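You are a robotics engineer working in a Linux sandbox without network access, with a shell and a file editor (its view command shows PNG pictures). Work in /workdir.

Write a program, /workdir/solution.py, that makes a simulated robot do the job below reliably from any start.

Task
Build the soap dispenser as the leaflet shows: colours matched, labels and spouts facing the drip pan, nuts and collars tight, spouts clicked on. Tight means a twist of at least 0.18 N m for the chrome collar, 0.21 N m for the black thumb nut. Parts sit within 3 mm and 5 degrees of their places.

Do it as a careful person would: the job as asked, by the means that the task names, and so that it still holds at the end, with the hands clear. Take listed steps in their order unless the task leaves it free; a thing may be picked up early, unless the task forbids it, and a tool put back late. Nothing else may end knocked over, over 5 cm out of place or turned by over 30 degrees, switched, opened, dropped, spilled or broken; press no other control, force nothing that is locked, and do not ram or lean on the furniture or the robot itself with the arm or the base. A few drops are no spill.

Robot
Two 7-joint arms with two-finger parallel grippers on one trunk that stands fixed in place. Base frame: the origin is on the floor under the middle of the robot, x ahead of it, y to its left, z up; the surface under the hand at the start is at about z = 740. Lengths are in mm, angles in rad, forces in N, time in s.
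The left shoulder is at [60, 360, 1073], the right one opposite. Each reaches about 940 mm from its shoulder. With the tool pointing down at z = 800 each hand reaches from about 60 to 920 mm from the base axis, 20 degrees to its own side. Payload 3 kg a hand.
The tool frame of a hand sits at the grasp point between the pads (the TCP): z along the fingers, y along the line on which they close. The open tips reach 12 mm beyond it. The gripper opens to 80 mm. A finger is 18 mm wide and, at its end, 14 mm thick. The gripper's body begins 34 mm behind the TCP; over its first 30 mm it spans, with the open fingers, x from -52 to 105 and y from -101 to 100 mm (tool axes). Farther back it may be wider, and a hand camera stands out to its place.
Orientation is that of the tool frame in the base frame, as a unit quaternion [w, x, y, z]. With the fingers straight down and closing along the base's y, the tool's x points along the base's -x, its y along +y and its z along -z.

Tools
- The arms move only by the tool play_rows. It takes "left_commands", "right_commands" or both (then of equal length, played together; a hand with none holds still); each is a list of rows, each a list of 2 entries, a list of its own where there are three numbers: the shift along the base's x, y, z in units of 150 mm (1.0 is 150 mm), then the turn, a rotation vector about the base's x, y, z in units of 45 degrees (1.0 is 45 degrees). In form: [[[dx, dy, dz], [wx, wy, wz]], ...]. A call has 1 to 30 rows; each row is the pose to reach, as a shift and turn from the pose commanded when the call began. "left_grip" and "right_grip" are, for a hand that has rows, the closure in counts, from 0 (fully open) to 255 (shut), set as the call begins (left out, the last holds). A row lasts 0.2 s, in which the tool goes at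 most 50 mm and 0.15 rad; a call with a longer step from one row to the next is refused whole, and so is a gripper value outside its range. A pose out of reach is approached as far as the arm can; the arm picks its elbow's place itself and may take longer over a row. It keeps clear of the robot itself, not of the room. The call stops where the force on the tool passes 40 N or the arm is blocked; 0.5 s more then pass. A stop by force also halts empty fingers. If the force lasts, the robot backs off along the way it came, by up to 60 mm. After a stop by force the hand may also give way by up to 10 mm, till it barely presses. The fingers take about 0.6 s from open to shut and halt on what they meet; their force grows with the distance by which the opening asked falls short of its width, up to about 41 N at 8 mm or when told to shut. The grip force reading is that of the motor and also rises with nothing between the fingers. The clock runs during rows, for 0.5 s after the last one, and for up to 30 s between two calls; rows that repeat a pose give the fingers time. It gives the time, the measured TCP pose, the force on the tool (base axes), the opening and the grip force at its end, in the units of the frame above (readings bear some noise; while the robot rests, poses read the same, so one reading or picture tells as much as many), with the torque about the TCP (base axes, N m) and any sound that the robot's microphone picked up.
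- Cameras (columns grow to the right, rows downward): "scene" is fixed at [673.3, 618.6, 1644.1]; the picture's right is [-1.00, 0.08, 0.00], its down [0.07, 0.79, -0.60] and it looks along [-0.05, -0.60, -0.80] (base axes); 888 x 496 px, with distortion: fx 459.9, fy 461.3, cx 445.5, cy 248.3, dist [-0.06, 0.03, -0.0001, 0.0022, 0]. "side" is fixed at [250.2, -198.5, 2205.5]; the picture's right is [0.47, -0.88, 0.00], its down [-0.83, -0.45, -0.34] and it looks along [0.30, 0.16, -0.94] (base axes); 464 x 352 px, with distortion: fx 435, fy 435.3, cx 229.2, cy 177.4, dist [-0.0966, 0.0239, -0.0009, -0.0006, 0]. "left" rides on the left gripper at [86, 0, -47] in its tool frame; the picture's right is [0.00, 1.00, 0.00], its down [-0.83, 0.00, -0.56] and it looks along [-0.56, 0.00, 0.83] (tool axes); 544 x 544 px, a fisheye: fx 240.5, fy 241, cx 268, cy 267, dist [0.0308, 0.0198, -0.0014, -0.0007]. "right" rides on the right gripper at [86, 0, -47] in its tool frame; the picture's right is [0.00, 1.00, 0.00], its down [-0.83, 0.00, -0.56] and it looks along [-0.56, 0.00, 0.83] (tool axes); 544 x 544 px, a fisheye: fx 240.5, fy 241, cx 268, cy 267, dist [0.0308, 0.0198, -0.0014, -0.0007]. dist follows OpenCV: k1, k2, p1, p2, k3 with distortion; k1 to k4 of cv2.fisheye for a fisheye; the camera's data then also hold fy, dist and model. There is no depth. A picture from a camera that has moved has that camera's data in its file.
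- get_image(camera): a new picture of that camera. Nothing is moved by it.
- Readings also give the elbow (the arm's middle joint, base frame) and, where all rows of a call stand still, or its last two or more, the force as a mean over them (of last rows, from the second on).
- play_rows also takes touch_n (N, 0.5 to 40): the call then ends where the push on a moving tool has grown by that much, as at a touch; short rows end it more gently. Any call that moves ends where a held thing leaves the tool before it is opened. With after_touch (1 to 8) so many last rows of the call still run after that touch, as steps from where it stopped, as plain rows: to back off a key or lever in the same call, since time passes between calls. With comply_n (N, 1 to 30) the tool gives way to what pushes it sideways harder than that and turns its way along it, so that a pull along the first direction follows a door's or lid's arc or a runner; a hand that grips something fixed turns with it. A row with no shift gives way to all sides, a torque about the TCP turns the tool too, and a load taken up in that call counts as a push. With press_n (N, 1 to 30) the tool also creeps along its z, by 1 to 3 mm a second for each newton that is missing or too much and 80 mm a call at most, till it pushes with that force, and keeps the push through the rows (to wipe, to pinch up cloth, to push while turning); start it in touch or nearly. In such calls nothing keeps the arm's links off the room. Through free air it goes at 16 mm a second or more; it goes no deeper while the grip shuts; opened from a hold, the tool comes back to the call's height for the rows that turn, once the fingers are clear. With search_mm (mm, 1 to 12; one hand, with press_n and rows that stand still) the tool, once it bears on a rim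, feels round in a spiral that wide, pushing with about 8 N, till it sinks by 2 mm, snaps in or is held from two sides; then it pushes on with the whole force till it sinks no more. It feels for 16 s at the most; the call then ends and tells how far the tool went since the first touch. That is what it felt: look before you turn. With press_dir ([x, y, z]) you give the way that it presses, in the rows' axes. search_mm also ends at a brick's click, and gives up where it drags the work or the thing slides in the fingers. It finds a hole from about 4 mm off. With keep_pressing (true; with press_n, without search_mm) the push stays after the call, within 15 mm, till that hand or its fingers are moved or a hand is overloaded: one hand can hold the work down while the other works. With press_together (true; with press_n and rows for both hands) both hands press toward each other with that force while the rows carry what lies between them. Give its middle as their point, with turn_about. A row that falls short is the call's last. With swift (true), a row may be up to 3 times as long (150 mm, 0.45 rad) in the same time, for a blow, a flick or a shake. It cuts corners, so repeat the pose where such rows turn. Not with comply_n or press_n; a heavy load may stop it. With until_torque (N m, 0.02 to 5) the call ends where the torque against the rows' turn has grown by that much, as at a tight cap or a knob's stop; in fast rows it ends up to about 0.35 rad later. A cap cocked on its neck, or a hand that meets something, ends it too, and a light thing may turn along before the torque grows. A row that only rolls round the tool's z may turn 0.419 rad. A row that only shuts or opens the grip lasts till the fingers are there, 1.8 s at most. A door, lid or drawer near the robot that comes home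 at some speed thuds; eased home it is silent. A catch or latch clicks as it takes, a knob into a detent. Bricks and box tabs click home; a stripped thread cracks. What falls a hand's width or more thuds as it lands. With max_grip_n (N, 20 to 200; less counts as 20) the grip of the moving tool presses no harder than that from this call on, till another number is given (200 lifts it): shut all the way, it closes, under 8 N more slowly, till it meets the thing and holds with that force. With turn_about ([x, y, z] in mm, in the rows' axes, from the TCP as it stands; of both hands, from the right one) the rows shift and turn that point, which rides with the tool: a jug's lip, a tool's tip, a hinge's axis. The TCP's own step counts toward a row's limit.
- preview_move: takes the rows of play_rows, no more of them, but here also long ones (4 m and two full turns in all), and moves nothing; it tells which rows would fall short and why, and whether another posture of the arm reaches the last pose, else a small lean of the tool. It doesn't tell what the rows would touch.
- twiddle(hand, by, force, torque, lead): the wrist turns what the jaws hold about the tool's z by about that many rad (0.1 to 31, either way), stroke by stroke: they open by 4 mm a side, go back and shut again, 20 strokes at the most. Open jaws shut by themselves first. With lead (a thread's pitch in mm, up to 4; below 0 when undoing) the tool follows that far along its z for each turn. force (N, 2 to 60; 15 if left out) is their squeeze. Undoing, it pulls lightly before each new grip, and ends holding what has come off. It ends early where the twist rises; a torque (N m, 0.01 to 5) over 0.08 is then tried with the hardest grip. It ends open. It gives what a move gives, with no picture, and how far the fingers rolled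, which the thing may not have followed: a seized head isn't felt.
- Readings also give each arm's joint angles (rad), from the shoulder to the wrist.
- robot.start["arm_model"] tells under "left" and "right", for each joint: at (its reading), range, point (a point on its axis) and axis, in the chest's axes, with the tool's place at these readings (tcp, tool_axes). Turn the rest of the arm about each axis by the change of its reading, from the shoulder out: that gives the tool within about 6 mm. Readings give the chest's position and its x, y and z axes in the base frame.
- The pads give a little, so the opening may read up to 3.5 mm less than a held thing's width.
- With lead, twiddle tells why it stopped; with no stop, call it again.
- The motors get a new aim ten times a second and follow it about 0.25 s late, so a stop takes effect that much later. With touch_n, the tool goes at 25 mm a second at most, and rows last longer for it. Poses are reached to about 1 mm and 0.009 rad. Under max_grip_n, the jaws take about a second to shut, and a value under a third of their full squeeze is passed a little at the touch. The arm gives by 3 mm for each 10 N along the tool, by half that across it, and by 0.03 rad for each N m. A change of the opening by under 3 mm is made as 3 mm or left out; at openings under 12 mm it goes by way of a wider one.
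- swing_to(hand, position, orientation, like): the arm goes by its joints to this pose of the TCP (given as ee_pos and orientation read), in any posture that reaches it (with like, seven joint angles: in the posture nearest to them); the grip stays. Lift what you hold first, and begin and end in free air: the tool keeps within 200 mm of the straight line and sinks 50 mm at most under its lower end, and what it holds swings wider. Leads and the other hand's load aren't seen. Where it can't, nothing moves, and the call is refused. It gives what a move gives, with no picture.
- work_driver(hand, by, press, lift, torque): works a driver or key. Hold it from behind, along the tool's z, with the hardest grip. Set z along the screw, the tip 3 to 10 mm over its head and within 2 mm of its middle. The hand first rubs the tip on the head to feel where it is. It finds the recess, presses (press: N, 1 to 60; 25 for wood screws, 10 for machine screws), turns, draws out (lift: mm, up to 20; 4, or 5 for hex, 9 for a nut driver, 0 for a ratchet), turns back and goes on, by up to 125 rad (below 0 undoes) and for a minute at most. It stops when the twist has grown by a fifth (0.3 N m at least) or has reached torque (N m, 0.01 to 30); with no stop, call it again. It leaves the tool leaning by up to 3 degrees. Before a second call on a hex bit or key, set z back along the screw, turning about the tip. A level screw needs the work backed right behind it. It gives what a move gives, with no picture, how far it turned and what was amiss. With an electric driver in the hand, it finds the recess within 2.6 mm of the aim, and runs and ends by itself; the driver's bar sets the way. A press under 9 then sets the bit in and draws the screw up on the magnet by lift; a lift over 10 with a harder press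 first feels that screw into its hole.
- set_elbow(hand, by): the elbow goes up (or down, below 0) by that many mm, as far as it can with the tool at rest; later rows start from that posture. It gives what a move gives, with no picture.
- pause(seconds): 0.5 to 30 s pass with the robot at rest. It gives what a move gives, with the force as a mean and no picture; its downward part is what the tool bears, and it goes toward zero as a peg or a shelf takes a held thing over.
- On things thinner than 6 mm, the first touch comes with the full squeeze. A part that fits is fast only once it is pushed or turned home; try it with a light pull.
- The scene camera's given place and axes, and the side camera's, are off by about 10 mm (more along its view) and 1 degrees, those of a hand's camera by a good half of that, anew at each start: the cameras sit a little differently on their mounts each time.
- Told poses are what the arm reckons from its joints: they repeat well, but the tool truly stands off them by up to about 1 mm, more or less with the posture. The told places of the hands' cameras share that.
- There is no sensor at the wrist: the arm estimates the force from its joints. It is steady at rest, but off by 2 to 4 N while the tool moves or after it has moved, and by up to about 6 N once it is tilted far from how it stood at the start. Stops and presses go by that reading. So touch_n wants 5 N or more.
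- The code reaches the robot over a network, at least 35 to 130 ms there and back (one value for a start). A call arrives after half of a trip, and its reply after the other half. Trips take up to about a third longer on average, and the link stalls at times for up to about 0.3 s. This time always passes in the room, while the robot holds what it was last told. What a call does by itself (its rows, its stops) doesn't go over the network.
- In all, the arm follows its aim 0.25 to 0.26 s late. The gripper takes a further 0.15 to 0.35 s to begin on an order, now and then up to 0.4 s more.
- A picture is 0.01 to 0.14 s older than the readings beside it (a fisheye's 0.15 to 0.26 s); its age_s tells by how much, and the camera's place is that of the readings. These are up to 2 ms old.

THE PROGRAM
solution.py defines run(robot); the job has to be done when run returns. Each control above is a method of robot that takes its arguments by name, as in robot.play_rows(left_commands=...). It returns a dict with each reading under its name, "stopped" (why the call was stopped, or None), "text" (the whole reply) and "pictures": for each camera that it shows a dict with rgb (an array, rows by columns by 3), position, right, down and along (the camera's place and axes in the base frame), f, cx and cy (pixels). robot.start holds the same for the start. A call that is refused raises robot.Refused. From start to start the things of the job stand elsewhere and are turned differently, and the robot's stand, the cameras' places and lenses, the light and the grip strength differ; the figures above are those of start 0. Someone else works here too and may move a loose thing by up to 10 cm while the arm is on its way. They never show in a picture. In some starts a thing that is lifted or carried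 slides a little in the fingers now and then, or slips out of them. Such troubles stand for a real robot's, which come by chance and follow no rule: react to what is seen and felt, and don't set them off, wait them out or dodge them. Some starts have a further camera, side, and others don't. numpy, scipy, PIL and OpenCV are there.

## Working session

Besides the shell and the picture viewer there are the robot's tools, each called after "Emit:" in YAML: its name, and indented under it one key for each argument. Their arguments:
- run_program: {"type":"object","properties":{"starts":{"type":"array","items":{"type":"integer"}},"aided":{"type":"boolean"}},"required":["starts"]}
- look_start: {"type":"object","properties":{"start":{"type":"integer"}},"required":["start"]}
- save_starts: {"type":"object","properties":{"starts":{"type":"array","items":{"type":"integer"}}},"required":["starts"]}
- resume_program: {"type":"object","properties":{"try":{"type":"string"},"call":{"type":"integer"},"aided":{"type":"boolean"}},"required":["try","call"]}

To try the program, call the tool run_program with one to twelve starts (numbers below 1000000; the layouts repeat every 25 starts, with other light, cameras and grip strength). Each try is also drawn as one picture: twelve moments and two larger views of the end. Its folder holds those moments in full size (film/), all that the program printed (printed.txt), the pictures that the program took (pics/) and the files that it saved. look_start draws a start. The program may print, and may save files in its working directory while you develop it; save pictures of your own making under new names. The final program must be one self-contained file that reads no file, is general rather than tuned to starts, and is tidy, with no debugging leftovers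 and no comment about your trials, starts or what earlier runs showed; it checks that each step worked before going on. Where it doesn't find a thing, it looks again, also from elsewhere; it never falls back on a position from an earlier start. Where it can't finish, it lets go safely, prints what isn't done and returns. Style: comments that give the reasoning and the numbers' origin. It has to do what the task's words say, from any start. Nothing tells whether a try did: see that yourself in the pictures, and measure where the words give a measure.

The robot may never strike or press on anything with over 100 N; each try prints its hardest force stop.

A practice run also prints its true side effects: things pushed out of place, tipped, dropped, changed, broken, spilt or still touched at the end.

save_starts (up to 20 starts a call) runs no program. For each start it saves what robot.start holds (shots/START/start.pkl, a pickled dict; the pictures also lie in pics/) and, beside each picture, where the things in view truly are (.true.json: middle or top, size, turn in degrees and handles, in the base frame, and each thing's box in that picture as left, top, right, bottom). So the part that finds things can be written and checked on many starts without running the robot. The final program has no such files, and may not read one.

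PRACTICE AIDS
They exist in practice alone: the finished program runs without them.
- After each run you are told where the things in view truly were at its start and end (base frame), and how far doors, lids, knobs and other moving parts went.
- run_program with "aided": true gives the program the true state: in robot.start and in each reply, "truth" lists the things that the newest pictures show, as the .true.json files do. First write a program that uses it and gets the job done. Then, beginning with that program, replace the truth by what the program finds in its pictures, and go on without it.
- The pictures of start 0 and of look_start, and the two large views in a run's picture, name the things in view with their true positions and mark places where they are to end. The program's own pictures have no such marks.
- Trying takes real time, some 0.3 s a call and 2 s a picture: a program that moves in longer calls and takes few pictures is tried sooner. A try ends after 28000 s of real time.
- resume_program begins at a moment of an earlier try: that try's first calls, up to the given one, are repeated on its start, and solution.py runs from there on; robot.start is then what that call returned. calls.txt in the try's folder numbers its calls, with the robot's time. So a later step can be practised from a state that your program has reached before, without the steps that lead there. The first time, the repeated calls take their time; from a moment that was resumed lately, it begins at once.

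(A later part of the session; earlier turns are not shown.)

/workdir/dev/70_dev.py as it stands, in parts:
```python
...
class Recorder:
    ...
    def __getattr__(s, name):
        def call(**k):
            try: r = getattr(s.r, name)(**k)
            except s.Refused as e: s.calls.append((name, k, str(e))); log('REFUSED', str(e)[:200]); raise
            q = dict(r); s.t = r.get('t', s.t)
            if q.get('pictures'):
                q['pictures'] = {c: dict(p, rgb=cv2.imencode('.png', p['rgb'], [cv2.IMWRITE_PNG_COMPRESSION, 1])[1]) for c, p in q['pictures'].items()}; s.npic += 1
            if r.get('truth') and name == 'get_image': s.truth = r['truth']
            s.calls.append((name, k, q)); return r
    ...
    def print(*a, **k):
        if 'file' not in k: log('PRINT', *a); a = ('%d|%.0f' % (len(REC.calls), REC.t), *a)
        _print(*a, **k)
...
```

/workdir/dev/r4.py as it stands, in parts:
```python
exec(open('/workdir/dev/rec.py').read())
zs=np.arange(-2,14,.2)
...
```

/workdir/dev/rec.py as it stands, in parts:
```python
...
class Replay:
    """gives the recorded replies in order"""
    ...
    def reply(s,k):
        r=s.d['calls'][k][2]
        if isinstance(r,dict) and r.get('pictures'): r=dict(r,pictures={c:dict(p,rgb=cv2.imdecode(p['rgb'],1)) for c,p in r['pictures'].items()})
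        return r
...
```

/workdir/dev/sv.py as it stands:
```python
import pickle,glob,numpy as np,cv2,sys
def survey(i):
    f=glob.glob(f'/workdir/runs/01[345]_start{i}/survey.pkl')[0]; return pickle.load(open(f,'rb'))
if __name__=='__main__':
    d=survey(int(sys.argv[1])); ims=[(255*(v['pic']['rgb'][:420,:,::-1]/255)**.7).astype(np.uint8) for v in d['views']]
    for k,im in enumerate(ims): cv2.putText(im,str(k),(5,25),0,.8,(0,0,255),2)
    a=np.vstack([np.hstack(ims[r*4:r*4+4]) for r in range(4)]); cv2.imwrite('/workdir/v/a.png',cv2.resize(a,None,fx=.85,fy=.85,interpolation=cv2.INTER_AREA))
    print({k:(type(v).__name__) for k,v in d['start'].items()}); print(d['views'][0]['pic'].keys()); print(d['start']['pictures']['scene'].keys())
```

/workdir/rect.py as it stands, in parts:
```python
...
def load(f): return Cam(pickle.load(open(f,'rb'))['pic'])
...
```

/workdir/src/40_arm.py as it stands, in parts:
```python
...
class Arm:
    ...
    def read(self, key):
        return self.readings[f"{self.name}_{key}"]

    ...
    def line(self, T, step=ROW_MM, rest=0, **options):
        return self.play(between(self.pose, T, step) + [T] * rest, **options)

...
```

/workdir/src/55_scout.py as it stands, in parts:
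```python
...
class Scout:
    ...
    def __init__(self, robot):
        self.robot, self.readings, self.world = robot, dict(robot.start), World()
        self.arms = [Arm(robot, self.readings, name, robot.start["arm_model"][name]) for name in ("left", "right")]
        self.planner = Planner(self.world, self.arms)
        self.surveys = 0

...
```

```bash
cd /workdir && sed -n '138,166p;358,368p' runs/017_start4/log.txt | cut -c1-200; python3 - <<'E'
import pickle
d=pickle.load(open('/workdir/runs/017_start4/rec.pkl','rb'))
print(d['calls'][337][2]['text'][-900:])
E
```

```text
127|228 PLAN bar 871.4,-60.1,762.6 t0 aside right lean 21>21 w46/58 to 634.9,-254.4 cost 17.7
128|235     r travel 20 868.0,-96.1,840.0 d -0.6,-0.0,-0.1 a0.3 F -3.0,0.7,-1.4 Mz-0.10 j-2.513 g58.2/0  
129|235   fit approach bar e0.80 d -0.5,-0.1,0.0 r 0.0,0.0,0.0 tru 0.1,0.2,-0.6 pic 33
130|236     r line 1 868.6,-95.8,833.1 d 0.5,0.4,1.0 a0.5 F -2.9,0.1,-0.3 Mz0.05 j-2.506 g58.2/0  
131|239     r lower 12 868.1,-96.7,773.2 d -0.1,-0.5,-1.9 a0.2 F -1.2,0.0,0.2 Mz-0.09 j-2.529 g58.2/0  
132|241     r grip 1 867.8,-96.4,773.7 d -0.3,0.3,0.5 a0.2 F -1.5,-1.0,0.1 Mz-0.13 j-2.534 g44.8/20  
133|242     r line 1 868.3,-96.8,788.0 d 0.5,-0.4,-0.7 a0.2 F -3.5,-0.5,-4.2 Mz-0.15 j-2.529 g44.8/20  
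134|243     r travel 37 868.0,-96.6,924.7 d 230.1,121.8,138.1 a179.8 F -2.0,-0.7,-2.1 Mz-0.08 j-2.552 g20.7/0 4 (right hand): the held thing left the tool; the commanded  
134|243 PRINT bar: it slipped out of the fingers
134|243 LET_GO 
135|244     r grip 1 868.0,-96.3,924.8 d 0.0,0.3,0.1 a0.1 F -2.2,-0.1,-1.4 Mz-0.08 j-2.550 g58.0/0  
136|246     r line 6 868.1,-96.3,990.3 d 0.0,0.0,0.5 a0.0 F -2.0,-0.1,-2.5 Mz-0.01 j-2.588 g58.0/0  
136|246 REVIEW 
138|254     r travel 32 806.5,-84.2,900.2 d -0.7,-0.1,0.2 a0.2 F -1.4,-1.7,0.4 Mz-0.20 j1.393 g79.8/0  
140|258     r travel 17 807.5,-84.0,899.7 d 0.3,0.1,-0.3 a0.2 F -1.7,-0.3,-0.6 Mz-0.09 j-0.628 g79.8/0  
142|262     r travel 13 807.5,-84.5,900.1 d 0.3,-0.4,0.1 a0.1 F -2.5,-1.2,-1.1 Mz-0.09 j-2.145 g79.8/0  
144|267     r travel 19 469.5,-430.2,1019.3 d -0.5,-0.2,-0.7 a0.5 F -0.6,-0.7,-1.8 Mz-0.09 j-0.243 g79.8/0  
145|272     l travel 24 774.9,8.7,899.7 d 0.1,0.0,-0.3 a0.3 F -0.5,-0.1,1.4 Mz-0.01 j-2.569 g79.5/0  
147|276     l travel 13 782.8,24.7,899.7 d 0.1,-0.5,-0.3 a0.5 F 0.4,-0.5,0.2 Mz-0.03 j-1.082 g79.5/0  
148|276   fit confirm gtile e0.60 d -1.0,0.6,0.1 r 0.0,-0.1,1.3 tru 0.8,2.3,3.9 pic 38
148|276   fit confirm otile e0.63 d -1.0,-0.5,0.0 r 0.0,0.0,0.3 tru 1.3,-0.1,-0.0 pic 38
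148|276   fit confirm ptile e0.54 d -1.3,-0.7,-0.1 r 0.0,0.0,0.3 tru 1.0,0.8,0.1 pic 38
148|276   fit confirm pan e0.85 d -0.6,0.2,0.4 r -0.1,0.0,0.2 tru 0.3,1.0,-0.4 pic 38
148|276   fit confirm grid e0.70 d -0.8,0.3,-0.4 r 0.1,-0.0,0.3 tru 0.6,0.2,0.5 pic 38
148|276   fit search bar e0.11 d 0.2,0.2,-0.5 r 0.1,-2.4,0.0 tru 77.4,-4.8,-90.5 pic 38
148|276 SEARCH review 3s bar 863.5,-71.2,750.5 t0 e0.32 tru -2.5,6.2,11.5
148|276 PLAN bar 863.5,-71.2,750.5 t0 aside right lean 21>21 w46/58 to 634.9,-254.4 cost 19.8
149|283     l travel 12 469.1,431.1,1019.7 d -0.9,1.1,-0.3 a0.3 F -1.1,-0.4,1.1 Mz-0.02 j-0.145 g79.5/0  
150|289     r travel 30 863.6,-107.0,828.0 d -0.0,0.3,-0.0 a0.4 F -3.0,-0.5,-1.5 Mz-0.01 j-2.604 g58.0/0  
337|695 LET_GO 
337|695 PRINT green flask: the bar could not be put in its place
337|695 LET_GO 
337|695 MAKE_ROOM 
337|695 PLAN gflask 861.7,159.5,803.4 t0  left lean 7>7 w24/44 final cost 3.0
338|700     l travel 11 824.4,131.3,916.0 d -36.1,-28.5,-3.1 a10.6 F 0.5,0.8,1.2 Mz0.01 j0.604 g43.7/0  
338|700 PRINT green flask: the left hand did not get there (None)
338|700 LET_GO 
338|700 MAKE_ROOM 
338|700 PLAN gflask 861.7,159.5,803.4 t0  left lean 7>7 w24/44 final cost 3.0
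339|703     l travel 4 826.3,134.6,916.1 d -34.2,-25.2,-3.0 a9.9 F 0.1,0.0,1.4 Mz0.05 j0.590 g43.7/0  
t_orientation: [0.049, 0.037, 0.998, -0.014]
left_wrist_force: [0.5, 0.8, 1.2]
left_ft_torque: [-0.27, 0.37, 0.01]
left_finger_gap: 43.7
left_finger_force: 0.1
left_joint angles: [2.861, -1.52, -1.543, 0.956, -1.58, 1.527, 0.604]
left_elbow: [386.0, 368.0, 1090.9]
left hand out of reach, approached as far as the arm can: row 8 (row 8: joint 1 at its end (1 is at the shoulder); short by 13.0 mm and 0.052 rad)
right_ee_pos: [470.7, -429.5, 1020.0]
right_orientation: [-0.001, 0.0, 1.0, -0.001]
right_wrist_force: [-0.6, -1.4, -0.5]
right_ft_torque: [0.16, -0.15, -0.04]
right_finger_gap: 57.7
right_finger_force: 0.1
right_joint angles: [-1.454, -0.913, 1.166, 2.496, 0.866, 1.264, -0.834]
right_elbow: [109.1, -123.1, 1292.0]
left joints allow a turn about the tool's z of: [4.189, -1.396]
chest position: [-0.1, -0.0, 1073.0]
chest axes: [[1.0, 0.0002, 0.0], [-0.0002, 1.0, 0.0], [0.0, 0.0, 1.0]]
```

```bash
cd /workdir && grep -n "PLAN\|PRINT\|SEARCH\|LABEL" runs/017_start7/log.txt | cut -c1-170 | sed -n '5,40p'; echo; grep -n "PLAN\|PRINT\|SEARCH\|fit verify" runs/017_start3/log.txt | cut -c1-170 | sed -n '12,70p'
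```

```text
39:39|54 PLAN pan 622.8,-10.6,755.0 t0  left lean 0>0 w2/16 final cost 0.4
56:54|108 PLAN grid 593.0,-353.9,757.9 t0  right lean 0>0 w4/16 final cost 0.5
73:69|133 PLAN gtile 627.5,335.2,762.0 t0  left lean 0>0 w4/16 final cost 1.5
108:102|176 PLAN otile 627.6,195.2,761.9 t0  left lean 0>0 w4/16 final cost 1.5
124:116|194 PLAN ptile 627.5,265.1,762.0 t0  left lean 14>14 w4/16 final cost 3.6
160:149|234 PLAN bar 871.1,-9.6,762.5 t0 aside right lean 28>28 w46/58 to 682.8,179.7 cost 24.6
176:164|266 PLAN gflask 767.8,214.1,803.6 t0  left lean 0>0 w48/64 final cost 0.4
197:185|312 SEARCH inspect 2s oflask 731.9,439.3,762.8 t90 e0.69 tru 0.1,0.7,1.2
198:185|312 LABEL oflask ok
200:185|312 PLAN oflask 731.9,439.3,762.8 t90 aside None
201:185|312 PLAN oflask 731.9,439.3,762.8 t90 aside left lean 7>60 w48/64 to 623.6,-31.9 cost 20.9
202:185|312 PLAN collar 773.4,414.0,748.5 t0 aside None
203:185|312 PLAN oflask 731.9,439.3,762.8 t90 aside None
204:185|312 PLAN oflask 731.9,439.3,762.8 t90 aside None
205:185|312 PLAN oflask 731.9,439.3,762.8 t90 aside None
206:185|312 PLAN oflask 731.9,439.3,762.8 t90 aside None
207:185|312 PRINT orange flask: no hand can get at it
210:185|312 PLAN oflask 731.9,439.3,762.8 t90 aside None
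211:185|312 PLAN oflask 731.9,439.3,762.8 t90 aside left lean 7>60 w48/64 to 623.6,-31.9 cost 20.9
212:185|312 PLAN collar 773.4,414.0,748.5 t0 aside None
213:185|312 PLAN oflask 731.9,439.3,762.8 t90 aside None
214:185|312 PLAN oflask 731.9,439.3,762.8 t90 aside None
215:185|312 PLAN oflask 731.9,439.3,762.8 t90 aside None
216:185|312 PLAN oflask 731.9,439.3,762.8 t90 aside None
217:185|312 PRINT orange flask: no hand can get at it
220:185|312 PLAN oflask 731.9,439.3,762.8 t90 aside None
221:185|312 PLAN oflask 731.9,439.3,762.8 t90 aside left lean 7>60 w48/64 to 623.6,-31.9 cost 20.9
222:185|312 PLAN collar 773.4,414.0,748.5 t0 aside None
223:185|312 PLAN oflask 731.9,439.3,762.8 t90 aside None
224:185|312 PLAN oflask 731.9,439.3,762.8 t90 aside None
225:185|312 PLAN oflask 731.9,439.3,762.8 t90 aside None
226:185|312 PLAN oflask 731.9,439.3,762.8 t90 aside None
227:185|312 PRINT orange flask: no hand can get at it
230:185|312 PLAN oflask 731.9,439.3,762.8 t90 aside None
231:185|312 PLAN oflask 731.9,439.3,762.8 t90 aside left lean 7>60 w48/64 to 623.6,-31.9 cost 20.9
232:185|312 PLAN collar 773.4,414.0,748.5 t0 aside None

134:122|211 PLAN bar 871.4,-59.5,762.4 t0 aside right lean 21>21 w46/58 to 682.8,130.4 cost 20.3
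149:136|242 PLAN gflask 877.2,272.8,803.7 t0  left lean 14>14 w48/64 final cost 3.5
165:151|273   fit verify gflask e0.55 d 0.4,-0.2,-0.1 r -0.1,-0.0,-0.5 tru -0.2,0.3,-0.4 pic 38
167:151|273 PLAN oflask 760.1,365.3,795.7 t0  left lean 14>14 w24/44 final cost 4.3
182:165|298   fit verify oflask e0.57 d -0.0,-0.0,-0.1 r 0.0,-0.1,-0.4 tru 0.1,0.2,-0.4 pic 41
184:165|298 PLAN pflask 951.9,222.0,795.6 t0  left lean 42>42 w24/44 final cost 9.9
199:179|320   fit verify pflask e0.58 d 1.1,0.4,-0.0 r -0.1,-0.1,-0.0 tru -1.2,-0.3,-0.5 pic 44
200:179|320 PLAN bar 683.3,130.1,750.5 t0  right lean 0>0 w42/56 final cost 1.8
218:195|346 PRINT bar: it slipped out of the fingers
236:205|364 SEARCH review 1s bar None
255:235|413 SEARCH search_table 3s bar 568.3,-305.5,736.6 t4 e0.68 tru 210.7,244.5,130.4
260:242|435 SEARCH inspect 2s bar 565.0,-226.3,742.5 t0 e0.36 tru 214.0,165.3,124.5
261:242|435 PLAN bar 565.0,-226.3,742.5 t0  left lean 0>0 w46/58 to 682.8,130.4 cost 15.1
275:255|461 PLAN bar 682.5,130.0,750.7 t0  right lean 0>0 w42/56 final cost 1.8
295:269|491 SEARCH review 3s bar 568.3,43.4,740.9 t13 e0.51 tru 210.7,-104.4,126.1
301:276|512 SEARCH inspect 1s bar None
302:276|512 PRINT bar: it is not where it was
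312:284|529 SEARCH review 0s bar 782.9,-60.5,852.9 t2 e0.43 tru -3.9,-0.5,14.1
313:284|529 PLAN nut 618.2,365.0,747.3 t0  left lean 0>0 w27/43 final cost 0.2
330:300|556   fit verify nut e0.64 d 2.0,-0.3,0.1 r 0.0,-0.0,-0.0  pic 85
413:369|696   fit verify nut e0.00 d 0.2,-0.2,-0.0 r 0.0,0.0,-0.0  pic 87
420:377|715 SEARCH inspect 1s nut None
421:377|715 PRINT nut: it is not where it was
448:389|743 SEARCH review 8s gtile None; otile None; gflask None; pan None; nut None
471:420|800 SEARCH search_table 20s gtile 777.2,-446.1,761.9 t0 e0.32 ; otile None; gflask None; pan None; nut None
495:454|874 SEARCH search_table 13s otile None; gflask None; pan None; nut None
496:454|874 PRINT nut: it is nowhere to be seen
518:466|913 SEARCH review 17s bar None; otile None; gflask 826.3,18.4,815.9 t0 e0.49 ; oflask 815.3,-52.8,819.5 t8 e0.59 ; pan 882.7,-53.5,747.0 t0 e0.67 ; nut None
540:495|974 SEARCH search_table 12s bar None; otile 776.4,-46.9,775.5 t10 e0.71 tru -1.4,-0.1,-1.5; nut None
561:527|1038 SEARCH search_table 6s bar 569.3,-309.4,736.9 t1 e0.90 tru 252.7,256.4,121.1; nut None
562:527|1038 PRINT nut: it is nowhere to be seen
579:538|1070 SEARCH review 2s nut None
599:571|1122 SEARCH search_table 4s nut None
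618:601|1172 SEARCH search_table 4s nut None
619:601|1172 PRINT nut: it is nowhere to be seen
636:612|1202 SEARCH review 2s nut None
655:643|1251 SEARCH search_table 4s nut None
676:677|1309 SEARCH search_table 4s nut None
677:677|1309 PRINT nut: it is nowhere to be seen
696:689|1340 SEARCH review 2s pan None; nut None
715:718|1386 SEARCH search_table 8s pan None; nut None
736:750|1445 SEARCH search_table 6s pan None; nut None
737:750|1445 PRINT nut: it is nowhere to be seen
739:750|1445 PRINT Stopped: the nut could not be put in its place.
742:751|1456 PRINT Not done: bar, green tile, orange tile, pump, pump, pump, green flask, orange flask, pan, green spout, orange spout, purple spout, nut, nut, collar, co
```

```bash
cd /workdir && sed -n '200,219p;261,296p' runs/017_start3/log.txt | cut -c1-190; grep -n -B8 "slipped" runs/017_start2/log.txt | cut -c1-190
```

```text
179|320 PLAN bar 683.3,130.1,750.5 t0  right lean 0>0 w42/56 final cost 1.8
180|324     l travel 14 469.6,429.4,1019.5 d -0.4,-0.6,-0.5 a0.2 F 1.1,-2.9,1.1 Mz-0.01 j-0.101 g36.3/0  
181|328     r travel 20 683.1,129.9,826.0 d -0.1,-0.3,0.4 a0.2 F 0.4,-0.3,1.0 Mz0.31 j-0.309 g57.5/0  
182|328   fit approach bar e0.48 d 1.1,1.0,0.0 r -0.0,0.0,-0.1 tru -0.4,-1.1,5.5 pic 45
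183|329     r line 1 684.1,131.0,818.7 d -0.3,-0.2,1.1 a0.1 F 0.8,0.9,1.8 Mz0.08 j-0.304 g57.5/0  
184|333     r lower 12 684.5,131.3,761.2 d 0.1,0.1,0.6 a0.1 F -0.5,0.1,1.4 Mz0.07 j-0.314 g54.7/0 12 (right hand): the force on the tool changed by as much as 
185|334     r grip 1 684.3,131.2,761.3 d -0.2,-0.1,0.1 a0.1 F -1.3,-1.6,1.5 Mz0.20 j-0.314 g40.7/31  
186|335     r line 2 684.0,131.3,782.6 d -0.3,0.1,-0.7 a0.1 F 0.0,-0.2,-1.5 Mz0.13 j-0.309 g40.7/30  
187|338     r travel 11 783.6,-60.1,903.0 d 0.7,0.0,0.7 a0.2 F 1.1,-1.2,-1.5 Mz0.02 j-1.086 g40.7/31  
188|338   fit check_hold bar e0.27 d -0.0,-0.4,0.6 r 1.1,-0.0,-0.2 tru 0.4,-1.5,5.2 pic 46
188|338   base e0.76
189|339     r line 1 782.9,-59.5,898.9 d -0.0,0.6,0.6 a0.2 F 0.7,0.4,0.1 Mz0.10 j-1.082 g40.7/31  
190|340     r lower 3 782.8,-60.8,886.7 d -0.1,-0.7,-1.1 a0.2 F -0.7,0.1,-1.0 Mz0.12 j-1.082 g40.7/31  
191|342     r lower 6 782.8,-59.9,875.7 d -0.1,0.2,18.9 a0.3 F -1.0,0.8,0.7 Mz0.30 j-1.084 g40.6/30 4 (right hand): the force on the tool changed by as much as  
192|343     r lower 4 782.7,-59.9,875.4 d -0.2,0.2,18.6 a0.3 F -1.1,0.4,1.0 Mz0.20 j-1.084 g40.5/30 3 (right hand): the force on the tool changed by as much as  
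193|344     r insert 2 784.3,-60.4,878.2 d 0.3,-0.3,-0.2 a0.3 F -0.1,0.0,-1.5 Mz0.09 j-1.087 g40.5/30  
194|345     r lower 5 784.1,-60.2,875.9 d 0.1,-0.1,19.1 a0.4 F -0.9,0.2,-0.6 Mz0.05 j-1.086 g40.3/30 3 (right hand): the force on the tool changed by as much as  
195|346     r lower 4 783.5,-61.4,874.4 d -0.5,-1.3,17.6 a0.2 F -0.5,-0.6,0.4 Mz0.23 j-1.084 g30.7/0 2 (right hand): the force on the tool changed by as much as  
195|346 PRINT bar: it slipped out of the fingers
195|346 LET_GO 
242|435 PLAN bar 565.0,-226.3,742.5 t0  left lean 0>0 w46/58 to 682.8,130.4 cost 15.1
243|441     r travel 15 470.7,-429.7,1020.0 d 0.7,0.3,-0.0 a0.3 F 0.0,0.5,0.2 Mz0.16 j-0.393 g79.7/0  
244|446     l travel 22 565.4,-190.1,818.0 d 0.3,0.2,0.4 a0.1 F 1.0,-0.9,0.7 Mz0.00 j1.019 g57.8/0  
245|446   fit approach bar e0.32 d 1.3,-2.2,-0.0 r -0.0,0.0,0.2 tru 212.6,167.5,124.5 pic 68
246|447     l line 1 566.6,-192.5,809.7 d 0.3,0.0,0.1 a0.1 F -0.1,-1.5,0.7 Mz0.00 j1.019 g57.8/0  
247|450     l lower 12 566.1,-192.3,752.6 d -0.2,0.2,-0.0 a0.1 F -0.6,-1.4,2.4 Mz-0.02 j1.019 g57.8/0  
248|451     l grip 1 565.9,-191.2,753.0 d -0.2,1.1,0.4 a0.6 F 1.1,-1.3,2.6 Mz-0.09 j1.028 g43.5/0 1 (left hand): the force on the tool passed its limit at 40  
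249|452     l line 1 566.7,-191.0,770.5 d 0.8,0.2,-0.5 a0.1 F 0.9,0.7,1.4 Mz-0.07 j1.025 g43.5/0  
250|455     l travel 14 700.2,161.3,793.7 d -0.3,-0.5,0.7 a0.4 F -0.2,1.9,0.9 Mz-0.02 j0.056 g43.5/0  
251|455   fit check_hold bar e0.08 d 0.2,-0.1,2.2 r -0.3,-0.4,0.1 tru 96.3,-190.9,81.7 pic 69
252|456     l line 1 700.6,162.2,790.4 d 0.1,0.4,0.4 a0.3 F -1.0,-0.2,1.1 Mz-0.02 j0.051 g43.5/0  
253|458     l lower 8 700.3,161.3,761.0 d -0.2,-0.5,7.0 a0.3 F 0.2,-2.2,2.3 Mz-0.13 j0.059 g43.5/0 8 (left hand): the force on the tool changed by as much as w 
254|460     l grip 1 700.2,161.3,761.0 d -0.1,-0.0,-0.0 a0.0 F 0.0,-2.1,2.3 Mz-0.13 j0.061 g57.5/0  
255|461     l line 6 700.7,161.2,825.6 d 0.6,-0.1,-0.4 a0.0 F 0.0,-2.7,0.9 Mz-0.07 j0.031 g57.5/0  
255|461 PLAN bar 682.5,130.0,750.7 t0  right lean 0>0 w42/56 final cost 1.8
256|464     l travel 11 469.1,429.5,1019.8 d -0.9,-0.5,-0.2 a0.7 F 1.8,-1.5,1.6 Mz-0.13 j-0.311 g57.5/0  
257|469     r travel 20 682.0,129.9,825.7 d -0.5,-0.1,-0.0 a0.2 F 0.3,0.4,0.5 Mz0.16 j-0.183 g55.7/0  
258|469   fit approach bar e0.03 d 1.5,1.9,0.0 r 0.0,-0.0,0.2 tru 95.0,-192.9,116.3 pic 70
258|469 REVIEW 
259|473     r travel 16 683.0,129.3,900.2 d 0.4,-0.7,0.2 a0.2 F -0.2,-0.1,1.0 Mz0.00 j1.337 g79.7/0  
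261|476     r travel 13 682.4,130.5,900.3 d -0.2,0.5,0.3 a0.2 F 0.2,0.1,-0.3 Mz0.10 j-0.183 g79.7/0  
263|480     r travel 13 710.4,100.3,899.9 d -0.4,0.4,-0.1 a0.3 F -0.3,0.9,0.8 Mz0.26 j-1.799 g79.7/0  
265|482     r travel 10 683.2,129.5,899.4 d 0.6,-0.5,-0.6 a0.3 F -0.7,-1.2,-0.2 Mz0.04 j-2.749 g79.7/0  
267|488     r travel 26 469.5,-430.0,1020.5 d -0.5,-0.0,0.5 a0.3 F -0.1,0.3,0.1 Mz0.12 j-0.559 g79.7/0  
268|491     l travel 13 683.0,175.2,900.2 d 0.5,0.2,0.2 a0.4 F 1.8,-1.9,1.9 Mz-0.04 j-1.040 g79.7/0  
269|491   fit confirm bar e0.02 d 1.0,-1.4,-0.0 r -0.0,-0.0,-0.2 tru 95.5,-189.6,116.3 pic 75
269|491   witness bar 0.0,932.9
269|491   fit confirm gtile e0.76 d -0.0,-0.3,0.4 r -0.0,0.0,0.0 tru -0.2,-0.1,-0.3 pic 75
269|491   fit confirm gflask e0.40 d -0.3,-0.0,0.3 r 0.2,0.3,-2.7 tru 0.3,0.3,0.2 pic 75
269|491   fit confirm pan e0.90 d 0.6,-0.5,0.2 r 0.1,-0.0,-0.0 tru 0.4,0.6,-0.6 pic 75
269|491   fit confirm grid e0.54 d 0.3,-0.4,-0.1 r -0.2,0.1,0.2 tru 0.1,0.8,0.2 pic 75
269|491   fit confirm nut e0.52 d -0.1,-0.4,0.0 r 0.0,0.0,0.5  pic 75
269|491   fit confirm collar e0.80 d -0.1,-0.5,0.0 r -0.0,0.0,-0.0 tru -0.0,-0.1,0.5 pic 75
269|491   fit search bar e0.24 d 0.4,1.9,-0.4 r 0.9,-0.6,0.6 tru -4.4,-2.7,14.4 pic 75
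269|491 SEARCH review 3s bar 568.3,43.4,740.9 t13 e0.51 tru 210.7,-104.4,126.1
269|491 INSPECT bar
141-130|241     r travel 10 470.3,-428.7,1019.7 d 0.3,1.3,-0.3 a0.4 F 0.9,-0.8,-1.2 Mz-0.06 j-0.148 g58.2/0  
142-131|244     l travel 13 854.7,188.4,920.3 d 0.1,0.0,0.3 a0.1 F -1.0,1.1,-1.8 Mz0.19 j-1.255 g44.2/0  
143-132|244   fit approach gflask e0.53 d -0.2,-0.7,-0.1 r -0.0,-0.0,-3.2 tru 0.3,0.5,-0.4 pic 35
144-133|245     l line 1 854.5,188.0,911.6 d 0.1,0.3,-0.3 a0.1 F 0.5,-0.2,-0.9 Mz0.14 j-1.307 g44.2/0  
145-134|248     l lower 12 853.7,187.5,854.6 d -0.7,-0.2,-0.3 a0.1 F -0.4,0.2,0.9 Mz0.19 j-1.323 g44.2/0  
146-135|250     l grip 1 853.9,187.6,855.0 d 0.2,0.1,0.4 a0.3 F -0.3,0.5,-0.4 Mz0.19 j-1.330 g23.2/36  
147-136|251     l line 1 854.7,187.6,869.5 d 0.8,-0.0,-0.5 a0.0 F -0.3,-0.2,1.0 Mz0.16 j-1.325 g23.2/36  
148-137|254     l travel 30 811.7,98.0,989.8 d 29.8,87.4,84.2 a70.9 F -1.9,1.4,-2.0 Mz0.03 j0.173 g0.0/28 14 (left hand): the held thing left the tool; the commanded  
149:137|254 PRINT green flask: it slipped out of the fingers
```

```bash
cd /workdir && cat > dev/j1.py <<'E'
import pickle,sys,numpy as np
import matplotlib; matplotlib.use('Agg'); import matplotlib.pyplot as plt
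names=sys.argv[1:]
fig,ax=plt.subplots(len(names),2,figsize=(16,2.2*len(names)),squeeze=False)
for i,n in enumerate(names):
    d=pickle.load(open(f'runs/{n}/rec.pkl','rb'))
    R=[c[2] for c in d['calls'] if isinstance(c[2],dict) and 'left_joint angles' in c[2] and c[0]!='get_image']
    for k,h in enumerate(('left','right')):
        J=np.array([r[h+'_joint angles'] for r in R]); t=[r['t'] for r in R]
        for j in (0,1,2,4): ax[i,k].plot(t,J[:,j],label='j%d'%(j+1),lw=1)
        ax[i,k].set_ylim(-3,3); ax[i,k].set_title(n+' '+h,fontsize=8,pad=1)
ax[0,0].legend(ncol=4,fontsize=7); plt.tight_layout(); plt.savefig('v/a.png',dpi=80)
print({h:np.round(d['start']['arm_model'][h]['range'],2).tolist() for h in ('left','right')})
E
python3 dev/j1.py 017_start0 017_start2 017_start3 017_start4 017_start5
```

```text
Traceback (most recent call last):
  File "/workdir/dev/j1.py", line 2, in <module>
    import matplotlib; matplotlib.use('Agg'); import matplotlib.pyplot as plt
    ^^^^^^^^^^^^^^^^^
ModuleNotFoundError: No module named 'matplotlib'
```

```bash
cd /workdir && cat > dev/j1.py <<'E'
import pickle,sys,numpy as np,cv2
names=sys.argv[1:]
img=np.full((180*len(names),1500,3),255,np.uint8)
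for i,n in enumerate(names):
    d=pickle.load(open(f'runs/{n}/rec.pkl','rb'))
    R=[c[2] for c in d['calls'] if isinstance(c[2],dict) and 'left_joint angles' in c[2] and c[0]!='get_image']
    for k,h in enumerate(('left','right')):
        J=np.array([r[h+'_joint angles'] for r in R]); t=np.array([r['t'] for r in R])
        cv2.line(img,(750*k,180*i+90),(750*k+740,180*i+90),(200,200,200)); cv2.rectangle(img,(750*k,180*i),(750*k+745,180*i+179),(0,0,0))
        for j,c in zip((0,1,2,4),((255,0,0),(0,0,255),(0,160,0),(0,180,220))):
            cv2.polylines(img,[np.c_[750*k+t/t.max()*740,180*i+90-J[:,j]*29].astype(np.int32)],False,c,1,cv2.LINE_AA)
        cv2.putText(img,f'{n} {h} {t.max():.0f}s',(750*k+5,180*i+14),0,0.45,(0,0,0))
cv2.imwrite('v/a.png',img)
print({h:np.round(d['start']['arm_model'][h]['range'],2).tolist() for h in ('left','right')})
E
python3 dev/j1.py 017_start0 017_start2 017_start3 017_start4 017_start5
```

```text
{'left': [[-2.86, 2.86], [-1.73, 1.73], [-2.86, 2.86], [0.1, 3.04], [-2.86, 2.86], [-0.58, 3.12], [-3.65, 2.08]], 'right': [[-2.86, 2.86], [-1.73, 1.73], [-2.86, 2.86], [0.1, 3.04], [-2.86, 2.86], [-0.58, 3.12], [-3.65, 2.08]]}
```

View /workdir/v/a.png

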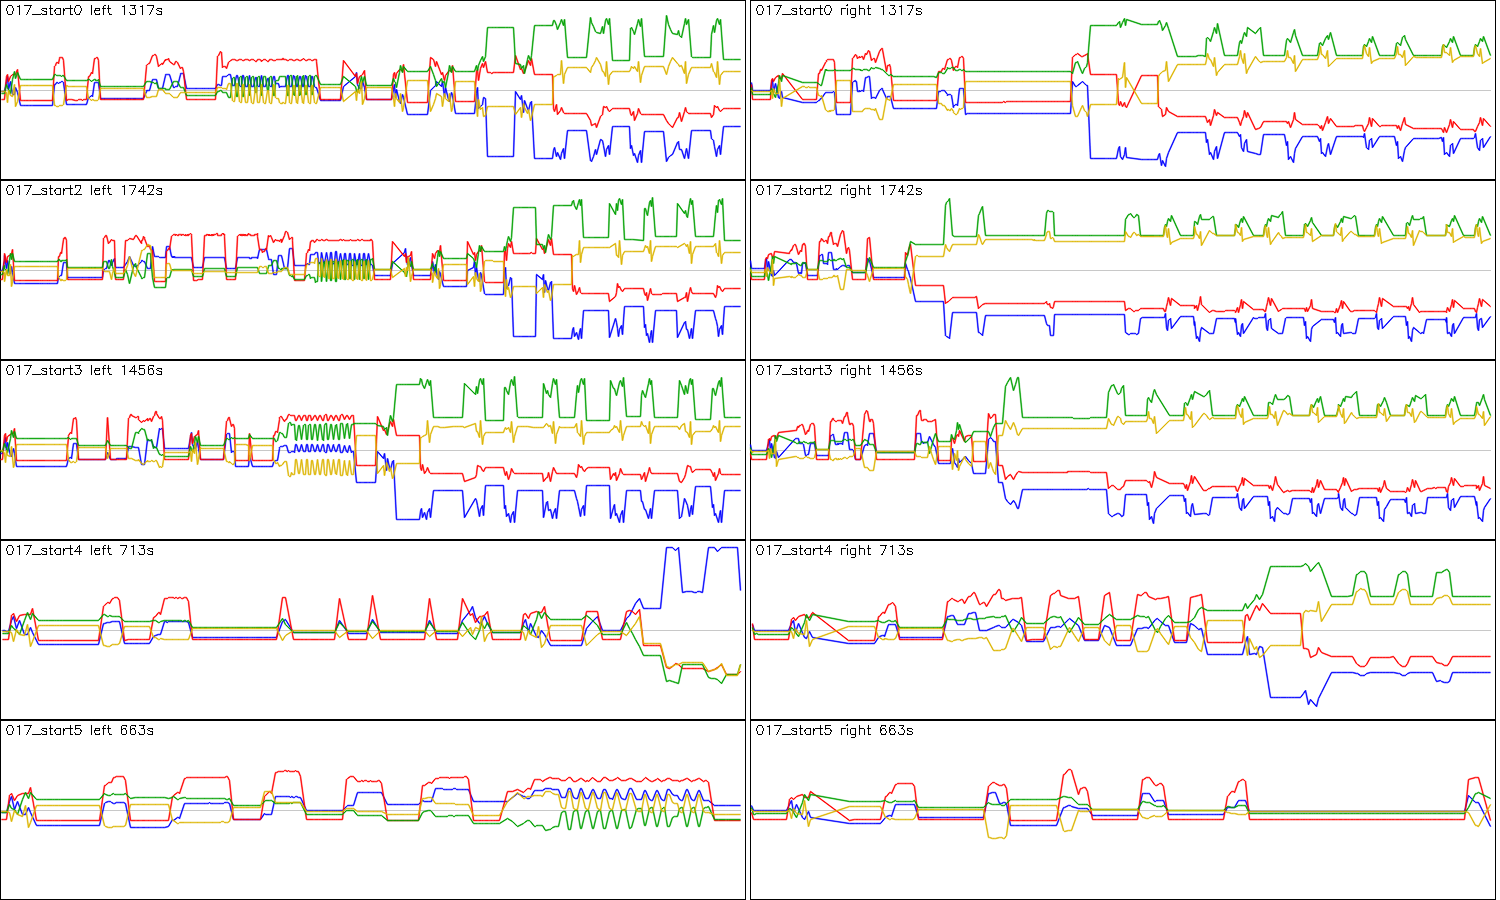

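```bash
cd /workdir && for s in 0 2 3 5; do grep "TWIST" runs/017_start$s/log.txt | cut -d' ' -f3,4 | tr '\n' ';'; echo; done; grep -n -A32 "TIGHTEN" runs/017_start5/log.txt | cut -c1-150 | head -34; grep -c "l insert\|r insert" runs/017_start*/log.txt; for s in 0 2 5; do awk '/PLAN bar.*final/{f=1} f{print} /fit verify bar/{exit}' runs/017_start$s/log.txt | grep "fit\|insert" | cut -c1-120; done
```

```text
247 0.01;494 -0.01;742 0.04;991 0.04;1195 0.06;1443 -0.05;1623 -0.05;1803 -0.02;1870 0.03;1875 -0.05;2123 0.00;2370 0.02;2618 -0.05;2865 -0.05;3112 -0.05;
248 0.12;496 0.14;744 0.05;992 -0.01;1240 -0.10;1487 -0.05;1734 -0.01;1981 -0.01;2229 -0.00;2476 0.00;2724 -0.00;2971 -0.00;
246 -0.04;289 0.04;537 -0.00;784 0.00;1032 0.00;1279 -0.00;1526 -0.03;1773 -0.02;2020 0.00;2267 0.01;2514 0.00;2761 0.00;3009 -0.04;
50 0.01;247 0.00;495 -0.05;743 0.00;990 0.05;1238 0.00;1485 -0.07;1732 -0.15;1979 -0.05;2224 0.00;2353 -0.04;2472 0.00;2719 0.00;2966 0.00;
327:305|486 TIGHTEN nut
328-306|489     l travel 11 783.5,70.5,922.0 d 0.2,-0.0,0.5 a0.1 F 0.0,-1.2,0.3 Mz-0.10 j1.166 g38.6/0  
329-307|489   fit tighten nut e0.75 d 0.1,3.2,0.2 r 0.0,-0.0,-0.0  pic 53
330-308|492     l lower 11 783.2,70.6,871.4 d -0.1,0.1,-0.1 a0.2 F -0.1,-0.1,1.3 Mz-0.03 j1.155 g38.6/0  
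331-309|493     l grip 1 783.1,70.8,871.2 d -0.1,0.2,-0.2 a0.5 F -1.5,0.4,0.8 Mz-0.01 j1.159 g27.4/34  
332-310|495     l <lambda> 13 783.3,70.5,871.1 d -0.0,-0.0,-0.4 a163.4 F -0.5,-0.9,0.5 Mz0.08 j0.510 g27.4/34 4 (left hand): the torque grew by the am
333-311|498     l <lambda> 6 783.3,70.3,871.1 d -0.0,-0.2,-0.4 a0.2 F -0.5,-1.1,0.1 Mz0.00 j0.311 g27.4/35  
334-312|500     l grip 1 783.2,70.4,870.8 d -0.1,0.1,-0.3 a0.0 F 0.8,-1.4,0.5 Mz-0.03 j0.311 g37.4/0  
335-312|500 TWIST 50 0.01
336-313|501     l grip 1 783.2,70.4,870.9 d 0.0,-0.0,0.1 a0.0 F 0.8,-1.1,0.7 Mz-0.03 j0.311 g27.4/34  
337-314|504     l <lambda> 11 782.2,70.3,870.3 d -1.1,-0.2,-1.2 a0.5 F -3.5,-1.2,0.7 Mz-0.01 j-2.749 g27.4/34  
338-315|505     l <lambda> 6 783.3,70.6,870.2 d -0.0,0.1,-1.3 a0.4 F -4.9,-1.1,-1.5 Mz-0.08 j-2.941 g27.4/34  
339-316|507     l grip 1 783.4,70.6,870.3 d 0.1,-0.0,0.1 a0.1 F -1.6,-1.0,0.9 Mz-0.08 j-2.941 g37.4/0  
340-316|507 TWIST 247 0.00
341-317|510     l <lambda> 12 783.6,70.5,875.1 d 0.3,-0.0,3.6 a0.8 F -0.8,-1.0,0.0 Mz-0.11 j1.178 g37.4/0  
342-318|511     l grip 1 783.8,70.3,874.6 d 0.2,-0.2,-0.5 a0.7 F -0.6,-0.8,0.9 Mz-0.07 j1.168 g27.0/34  
343-319|514     l <lambda> 13 784.2,70.5,873.2 d 0.9,-0.0,1.7 a0.7 F 4.6,-2.8,2.5 Mz0.03 j-2.723 g26.9/34  
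344-320|516     l <lambda> 6 784.0,70.5,873.1 d 0.7,-0.0,1.6 a0.3 F 5.3,-3.1,5.4 Mz0.03 j-2.920 g26.9/34  
345-321|517     l grip 1 784.0,70.5,873.0 d -0.0,0.0,-0.1 a0.1 F -1.0,-0.3,1.0 Mz0.05 j-2.918 g36.8/0  
346-321|517 TWIST 495 -0.05
347-322|520     l <lambda> 12 781.5,70.4,868.4 d -1.8,-0.1,-3.1 a0.6 F -1.5,-0.2,4.0 Mz-0.08 j1.178 g37.0/0  
348-323|522     l grip 1 782.2,69.9,868.6 d 0.7,-0.5,0.2 a0.4 F 1.8,-1.6,3.6 Mz-0.14 j1.173 g26.7/34  
349-324|525     l <lambda> 13 783.1,71.7,868.4 d -0.2,1.2,-3.1 a0.5 F 1.6,0.3,-5.4 Mz-0.13 j-2.730 g26.7/35  
350-325|526     l <lambda> 6 782.7,70.8,870.1 d -0.6,0.3,-1.4 a0.4 F -0.4,0.3,-9.4 Mz-0.04 j-2.923 g26.7/34  
351-326|528     l grip 1 782.2,70.5,870.7 d -0.5,-0.3,0.6 a0.2 F -0.7,-0.3,1.4 Mz-0.04 j-2.923 g36.6/0  
352-326|528 TWIST 743 0.00
353-327|531     l <lambda> 12 784.0,70.6,874.9 d 0.7,0.1,3.4 a0.7 F 1.4,-1.6,1.0 Mz-0.12 j1.189 g36.6/0  
354-328|532     l grip 1 783.8,71.7,874.2 d -0.2,1.1,-0.7 a0.7 F -1.1,2.1,0.3 Mz-0.10 j1.175 g26.7/34  
355-329|535     l <lambda> 13 783.9,71.5,873.5 d 0.6,1.0,2.0 a0.4 F -4.2,4.9,3.0 Mz0.05 j-2.717 g26.6/34  
356-330|537     l <lambda> 6 784.0,71.4,873.3 d 0.7,0.9,1.8 a0.3 F -2.6,5.0,6.1 Mz-0.10 j-2.909 g26.6/34  
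357-331|538     l grip 1 783.9,71.4,873.4 d -0.1,-0.0,0.1 a0.0 F -0.7,-0.7,0.9 Mz-0.09 j-2.911 g36.6/0  
358-331|538 TWIST 990 0.05
359-332|541     l <lambda> 12 782.2,67.4,868.4 d -1.1,-3.1,-3.1 a0.5 F 0.8,0.8,2.3 Mz-0.05 j1.189 g36.6/0  
runs/017_start0/log.txt:3
runs/017_start1/log.txt:6
runs/017_start2/log.txt:37
runs/017_start3/log.txt:3
runs/017_start4/log.txt:4
runs/017_start5/log.txt:29
runs/017_start6/log.txt:0
runs/017_start7/log.txt:12
200|362   fit approach bar e0.86 d -0.5,0.4,0.0 r 0.0,0.0,-0.1 tru -0.6,-0.8,-0.9 pic 47
206|372   fit check_hold bar e0.76 d -0.1,-0.7,1.0 r -0.2,0.0,0.3 tru 0.6,0.0,-1.1 pic 48
212|379   fit verify bar e0.78 d 0.4,0.5,0.2 r 0.1,-0.0,-0.2 tru 0.5,-0.5,-0.2 pic 49
397|698   fit approach bar e0.86 d 0.5,1.3,0.0 r 0.0,-0.0,-0.0 tru -0.2,-0.8,-0.7 pic 76
403|707   fit check_hold bar e0.66 d -0.0,-1.4,0.6 r 0.1,-0.0,0.1 tru -0.1,-0.0,-1.1 pic 77
409|714   fit verify bar e0.78 d -0.4,-0.3,0.3 r 0.1,-0.0,-0.2 tru 0.3,0.2,-0.4 pic 78
271|428   fit approach bar e0.89 d -0.3,-0.0,0.0 r 0.0,0.0,-0.5 tru -0.4,-0.8,-0.7 pic 44
277|438   fit check_hold bar e0.70 d 0.0,-0.5,0.9 r -0.1,-0.0,-0.0 tru -0.3,0.1,-1.9 pic 45
283|444   fit verify bar e0.70 d -0.5,0.4,0.1 r 0.2,-0.0,0.3 tru 0.2,-0.9,-0.1 pic 46
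```

```bash
cd /workdir && cat dev/env.py | head -60; cat > dev/r8.py <<'E'
import sys; exec(open('/workdir/dev/rec.py').read())
# r8 run pic pic ... : raw pictures side by side
R=Replay(sys.argv[1]); pics=[k for k,c in enumerate(R.d['calls']) if c[0]=='get_image']
ims=[list(R.reply(pics[int(n)])['pictures'].values())[0]['rgb'] for n in sys.argv[2:]]
while len(ims)%3: ims.append(ims[0]*0)
cv2.imwrite('v/a.png',np.vstack([np.hstack(ims[i:i+3]) for i in range(0,len(ims),3)])[...,::-1])
E
python3 dev/r8.py 017_start3 45 46 47
```

```text
import sys,time,pickle,glob,types
sys.path[:0]=['/workdir','/workdir/dev']
for f in sorted(glob.glob('/workdir/src/[1-5]*.py')): exec(compile(open(f).read(),f,'exec'))
from sv import survey
cv2.setNumThreads(1); np.set_printoptions(precision=2,suppress=True,linewidth=160)
def load_views(i):
    d=survey(i); cams={'left':Camera(),'right':Camera()}
    return d,cams,[View(v['pic'],cams[v['hand']],v['pose'],v['gap']) for v in d['views']]
def overlay(v,items,scale=4,pad=12,gamma=.7,others=Solids(),box=None):
    pts=[v.contour(sh,T,others)[1] for sh,T in items]; uv=np.concatenate(pts)
    if not len(uv): return np.zeros((10,10,3),np.uint8)
    lo=np.maximum(uv.min(0)-pad,0).astype(int); hi=np.minimum(uv.max(0)+pad,543).astype(int)
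    if box is not None: lo,hi=np.array(box[:2]),np.array(box[2:])
    if scale>20: scale=scale/max(hi-lo)
    im=(255*np.clip(v.image[lo[1]:hi[1],lo[0]:hi[0],::-1]/255,0,1)**gamma).astype(np.uint8); im=cv2.resize(im,None,fx=scale,fy=scale,interpolation=cv2.INTER_CUBIC)
    for p in uv: cv2.circle(im,tuple((((p-lo+.5)*scale-.5)*16).astype(int)),13,(0,0,255),-1,cv2.LINE_AA,4)
    return im
def mosaic(ims,W=1600):
    rows=[];cur=[]
    for i in ims:
        i=i[:,:W]
        if sum(c.shape[1]+3 for c in cur)+i.shape[1]>W and cur: rows.append(cur);cur=[]
        cur.append(i)
    rows.append(cur); out=[]
    for r in rows:
        h=max(i.shape[0] for i in r); x=np.hstack([cv2.copyMakeBorder(i,0,h-i.shape[0]+3,0,3,0) for i in r]); out.append(cv2.copyMakeBorder(x,0,0,0,max(0,W+3-x.shape[1]),0)[:,:W+3])
    return np.vstack(out)
def label(im,t):
    im=np.ascontiguousarray(im); cv2.putText(im,str(t),(3,13),0,.42,(0,0,0),3); cv2.putText(im,str(t),(3,13),0,.42,(0,255,255),1); return im
def ortho(views,z,x0,x1,y0,y1,step=1.,power=3):
    xs=np.arange(x1,x0,-step); ys=np.arange(y1,y0,-step); P=np.stack([*np.meshgrid(xs,ys,indexing='ij'),np.full((len(xs),len(ys)),z)],-1)
    acc=0;W=1e-30
    for v in views:
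        c=P[::6,::6]; m=cv2.resize(v.sees(c.reshape(-1,3),5).reshape(c.shape[:2]).astype(np.float32),P.shape[1::-1])>.99
        d=P-v.eye; r=np.linalg.norm(d,axis=-1); w=(m*(-d[...,2]/r*200/r).clip(0)**power)[...,None]
        acc=acc+w*sample(v.image,v.project(P)); W=W+w
    return (255*np.clip(acc/W/255,0,1)**.8).astype(np.uint8)[...,::-1]
def calibrated(i):
    d,cams,V=load_views(i); c=pickle.load(open('/workdir/dev/cal.pkl','rb'))[i]
    for h in cams: cams[h].mount,cams[h].drift=c['mount'][h],c['drift'][h]
    for v,e in zip(V,d['views']): v.hand=hand_solids(e['gap']).only(slice(0,5)).at(v.camera.drift@e['pose'])
    return d,c,V
```

View /workdir/v/a.png

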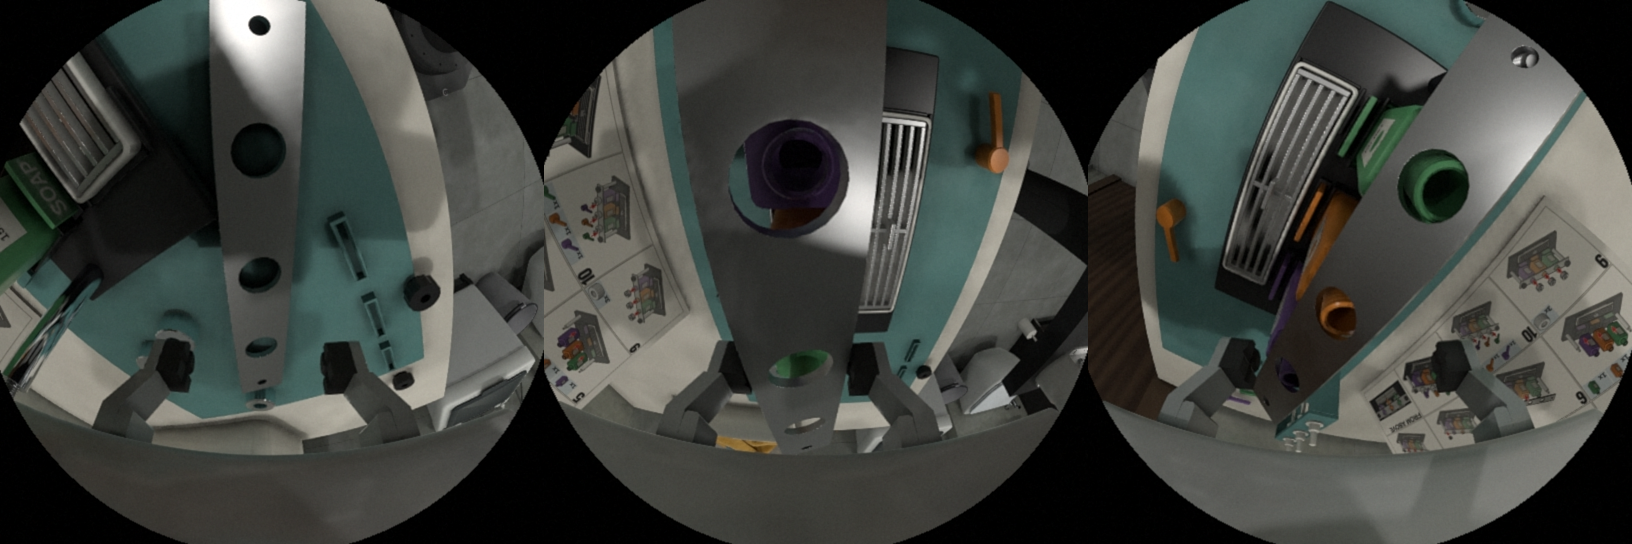

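```bash
cd /workdir && cat mk.sh dev/sub.py; ls shots | tr '\n' ' '; python3 - <<'E'
import pickle
for i in range(25):
    try: d=pickle.load(open(f'shots/{i}/start.pkl','rb')); print(i,d['left_ee_pos'],end='; ')
    except Exception as e: print(i,'-',end='; ')
E
for s in 0 1 2 3 4 5 6 7; do grep -h " grip 1" runs/017_start$s/log.txt | grep -o "/[0-9]* " | sort | uniq -c | sort -rn | head -3 | tr '\n' ' '; echo; done
```

```text
cd /workdir; cat src/*.py > solution.py; [ "$1" = final ] || cat dev/70_dev.py >> solution.py; python -m pyflakes solution.py 2>/dev/null | head; python -c "compile(open('solution.py').read(),'s','exec')"; wc -l solution.py
def sub(f,a,b):
    f='/workdir/src/'+[x for x in __import__('os').listdir('/workdir/src') if x.startswith(str(f))][0]
    s=open(f).read(); assert s.count(a)==1,(f,a,s.count(a)); open(f,'w').write(s.replace(a,b))
0 1 10 11 12 13 14 15 16 17 18 19 2 20 21 22 23 24 3 4 5 6 7 8 9 0 [581.1, 326.5, 1015.5]; 1 [467.4, 301.3, 1067.1]; 2 [490.9, 233.5, 1087.9]; 3 [548.8, 328.6, 1055.2]; 4 [600.2, 333.5, 1008.4]; 5 [527.4, 277.9, 1076.6]; 6 [588.0, 312.8, 1051.7]; 7 [602.7, 292.5, 1081.0]; 8 [528.1, 256.5, 1029.6]; 9 [563.7, 411.2, 1008.8]; 10 [517.1, 310.7, 1080.8]; 11 [521.8, 259.7, 1019.2]; 12 [634.8, 264.7, 996.8]; 13 [627.7, 295.0, 1062.9]; 14 [581.8, 322.9, 1094.7]; 15 [508.7, 159.0, 1040.6]; 16 [543.7, 262.2, 1002.3]; 17 [575.4, 344.4, 1057.9]; 18 [559.2, 229.5, 1096.7]; 19 [567.3, 220.7, 1042.2]; 20 [530.0, 337.3, 1055.7]; 21 [564.2, 354.7, 1033.1]; 22 [530.5, 276.8, 1097.3]; 23 [576.2, 275.2, 1083.2]; 24 [523.4, 250.4, 1089.9];      27 /0       21 /41        4 /32  
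      7 /0        2 /34        2 /26  
     26 /0       17 /36        8 /28  
     26 /0       13 /31        8 /24  
     11 /0        5 /20        2 /16  
     25 /0       18 /34        5 /27  
      2 /40        2 /0  
      7 /0        5 /23        1 /24  
```

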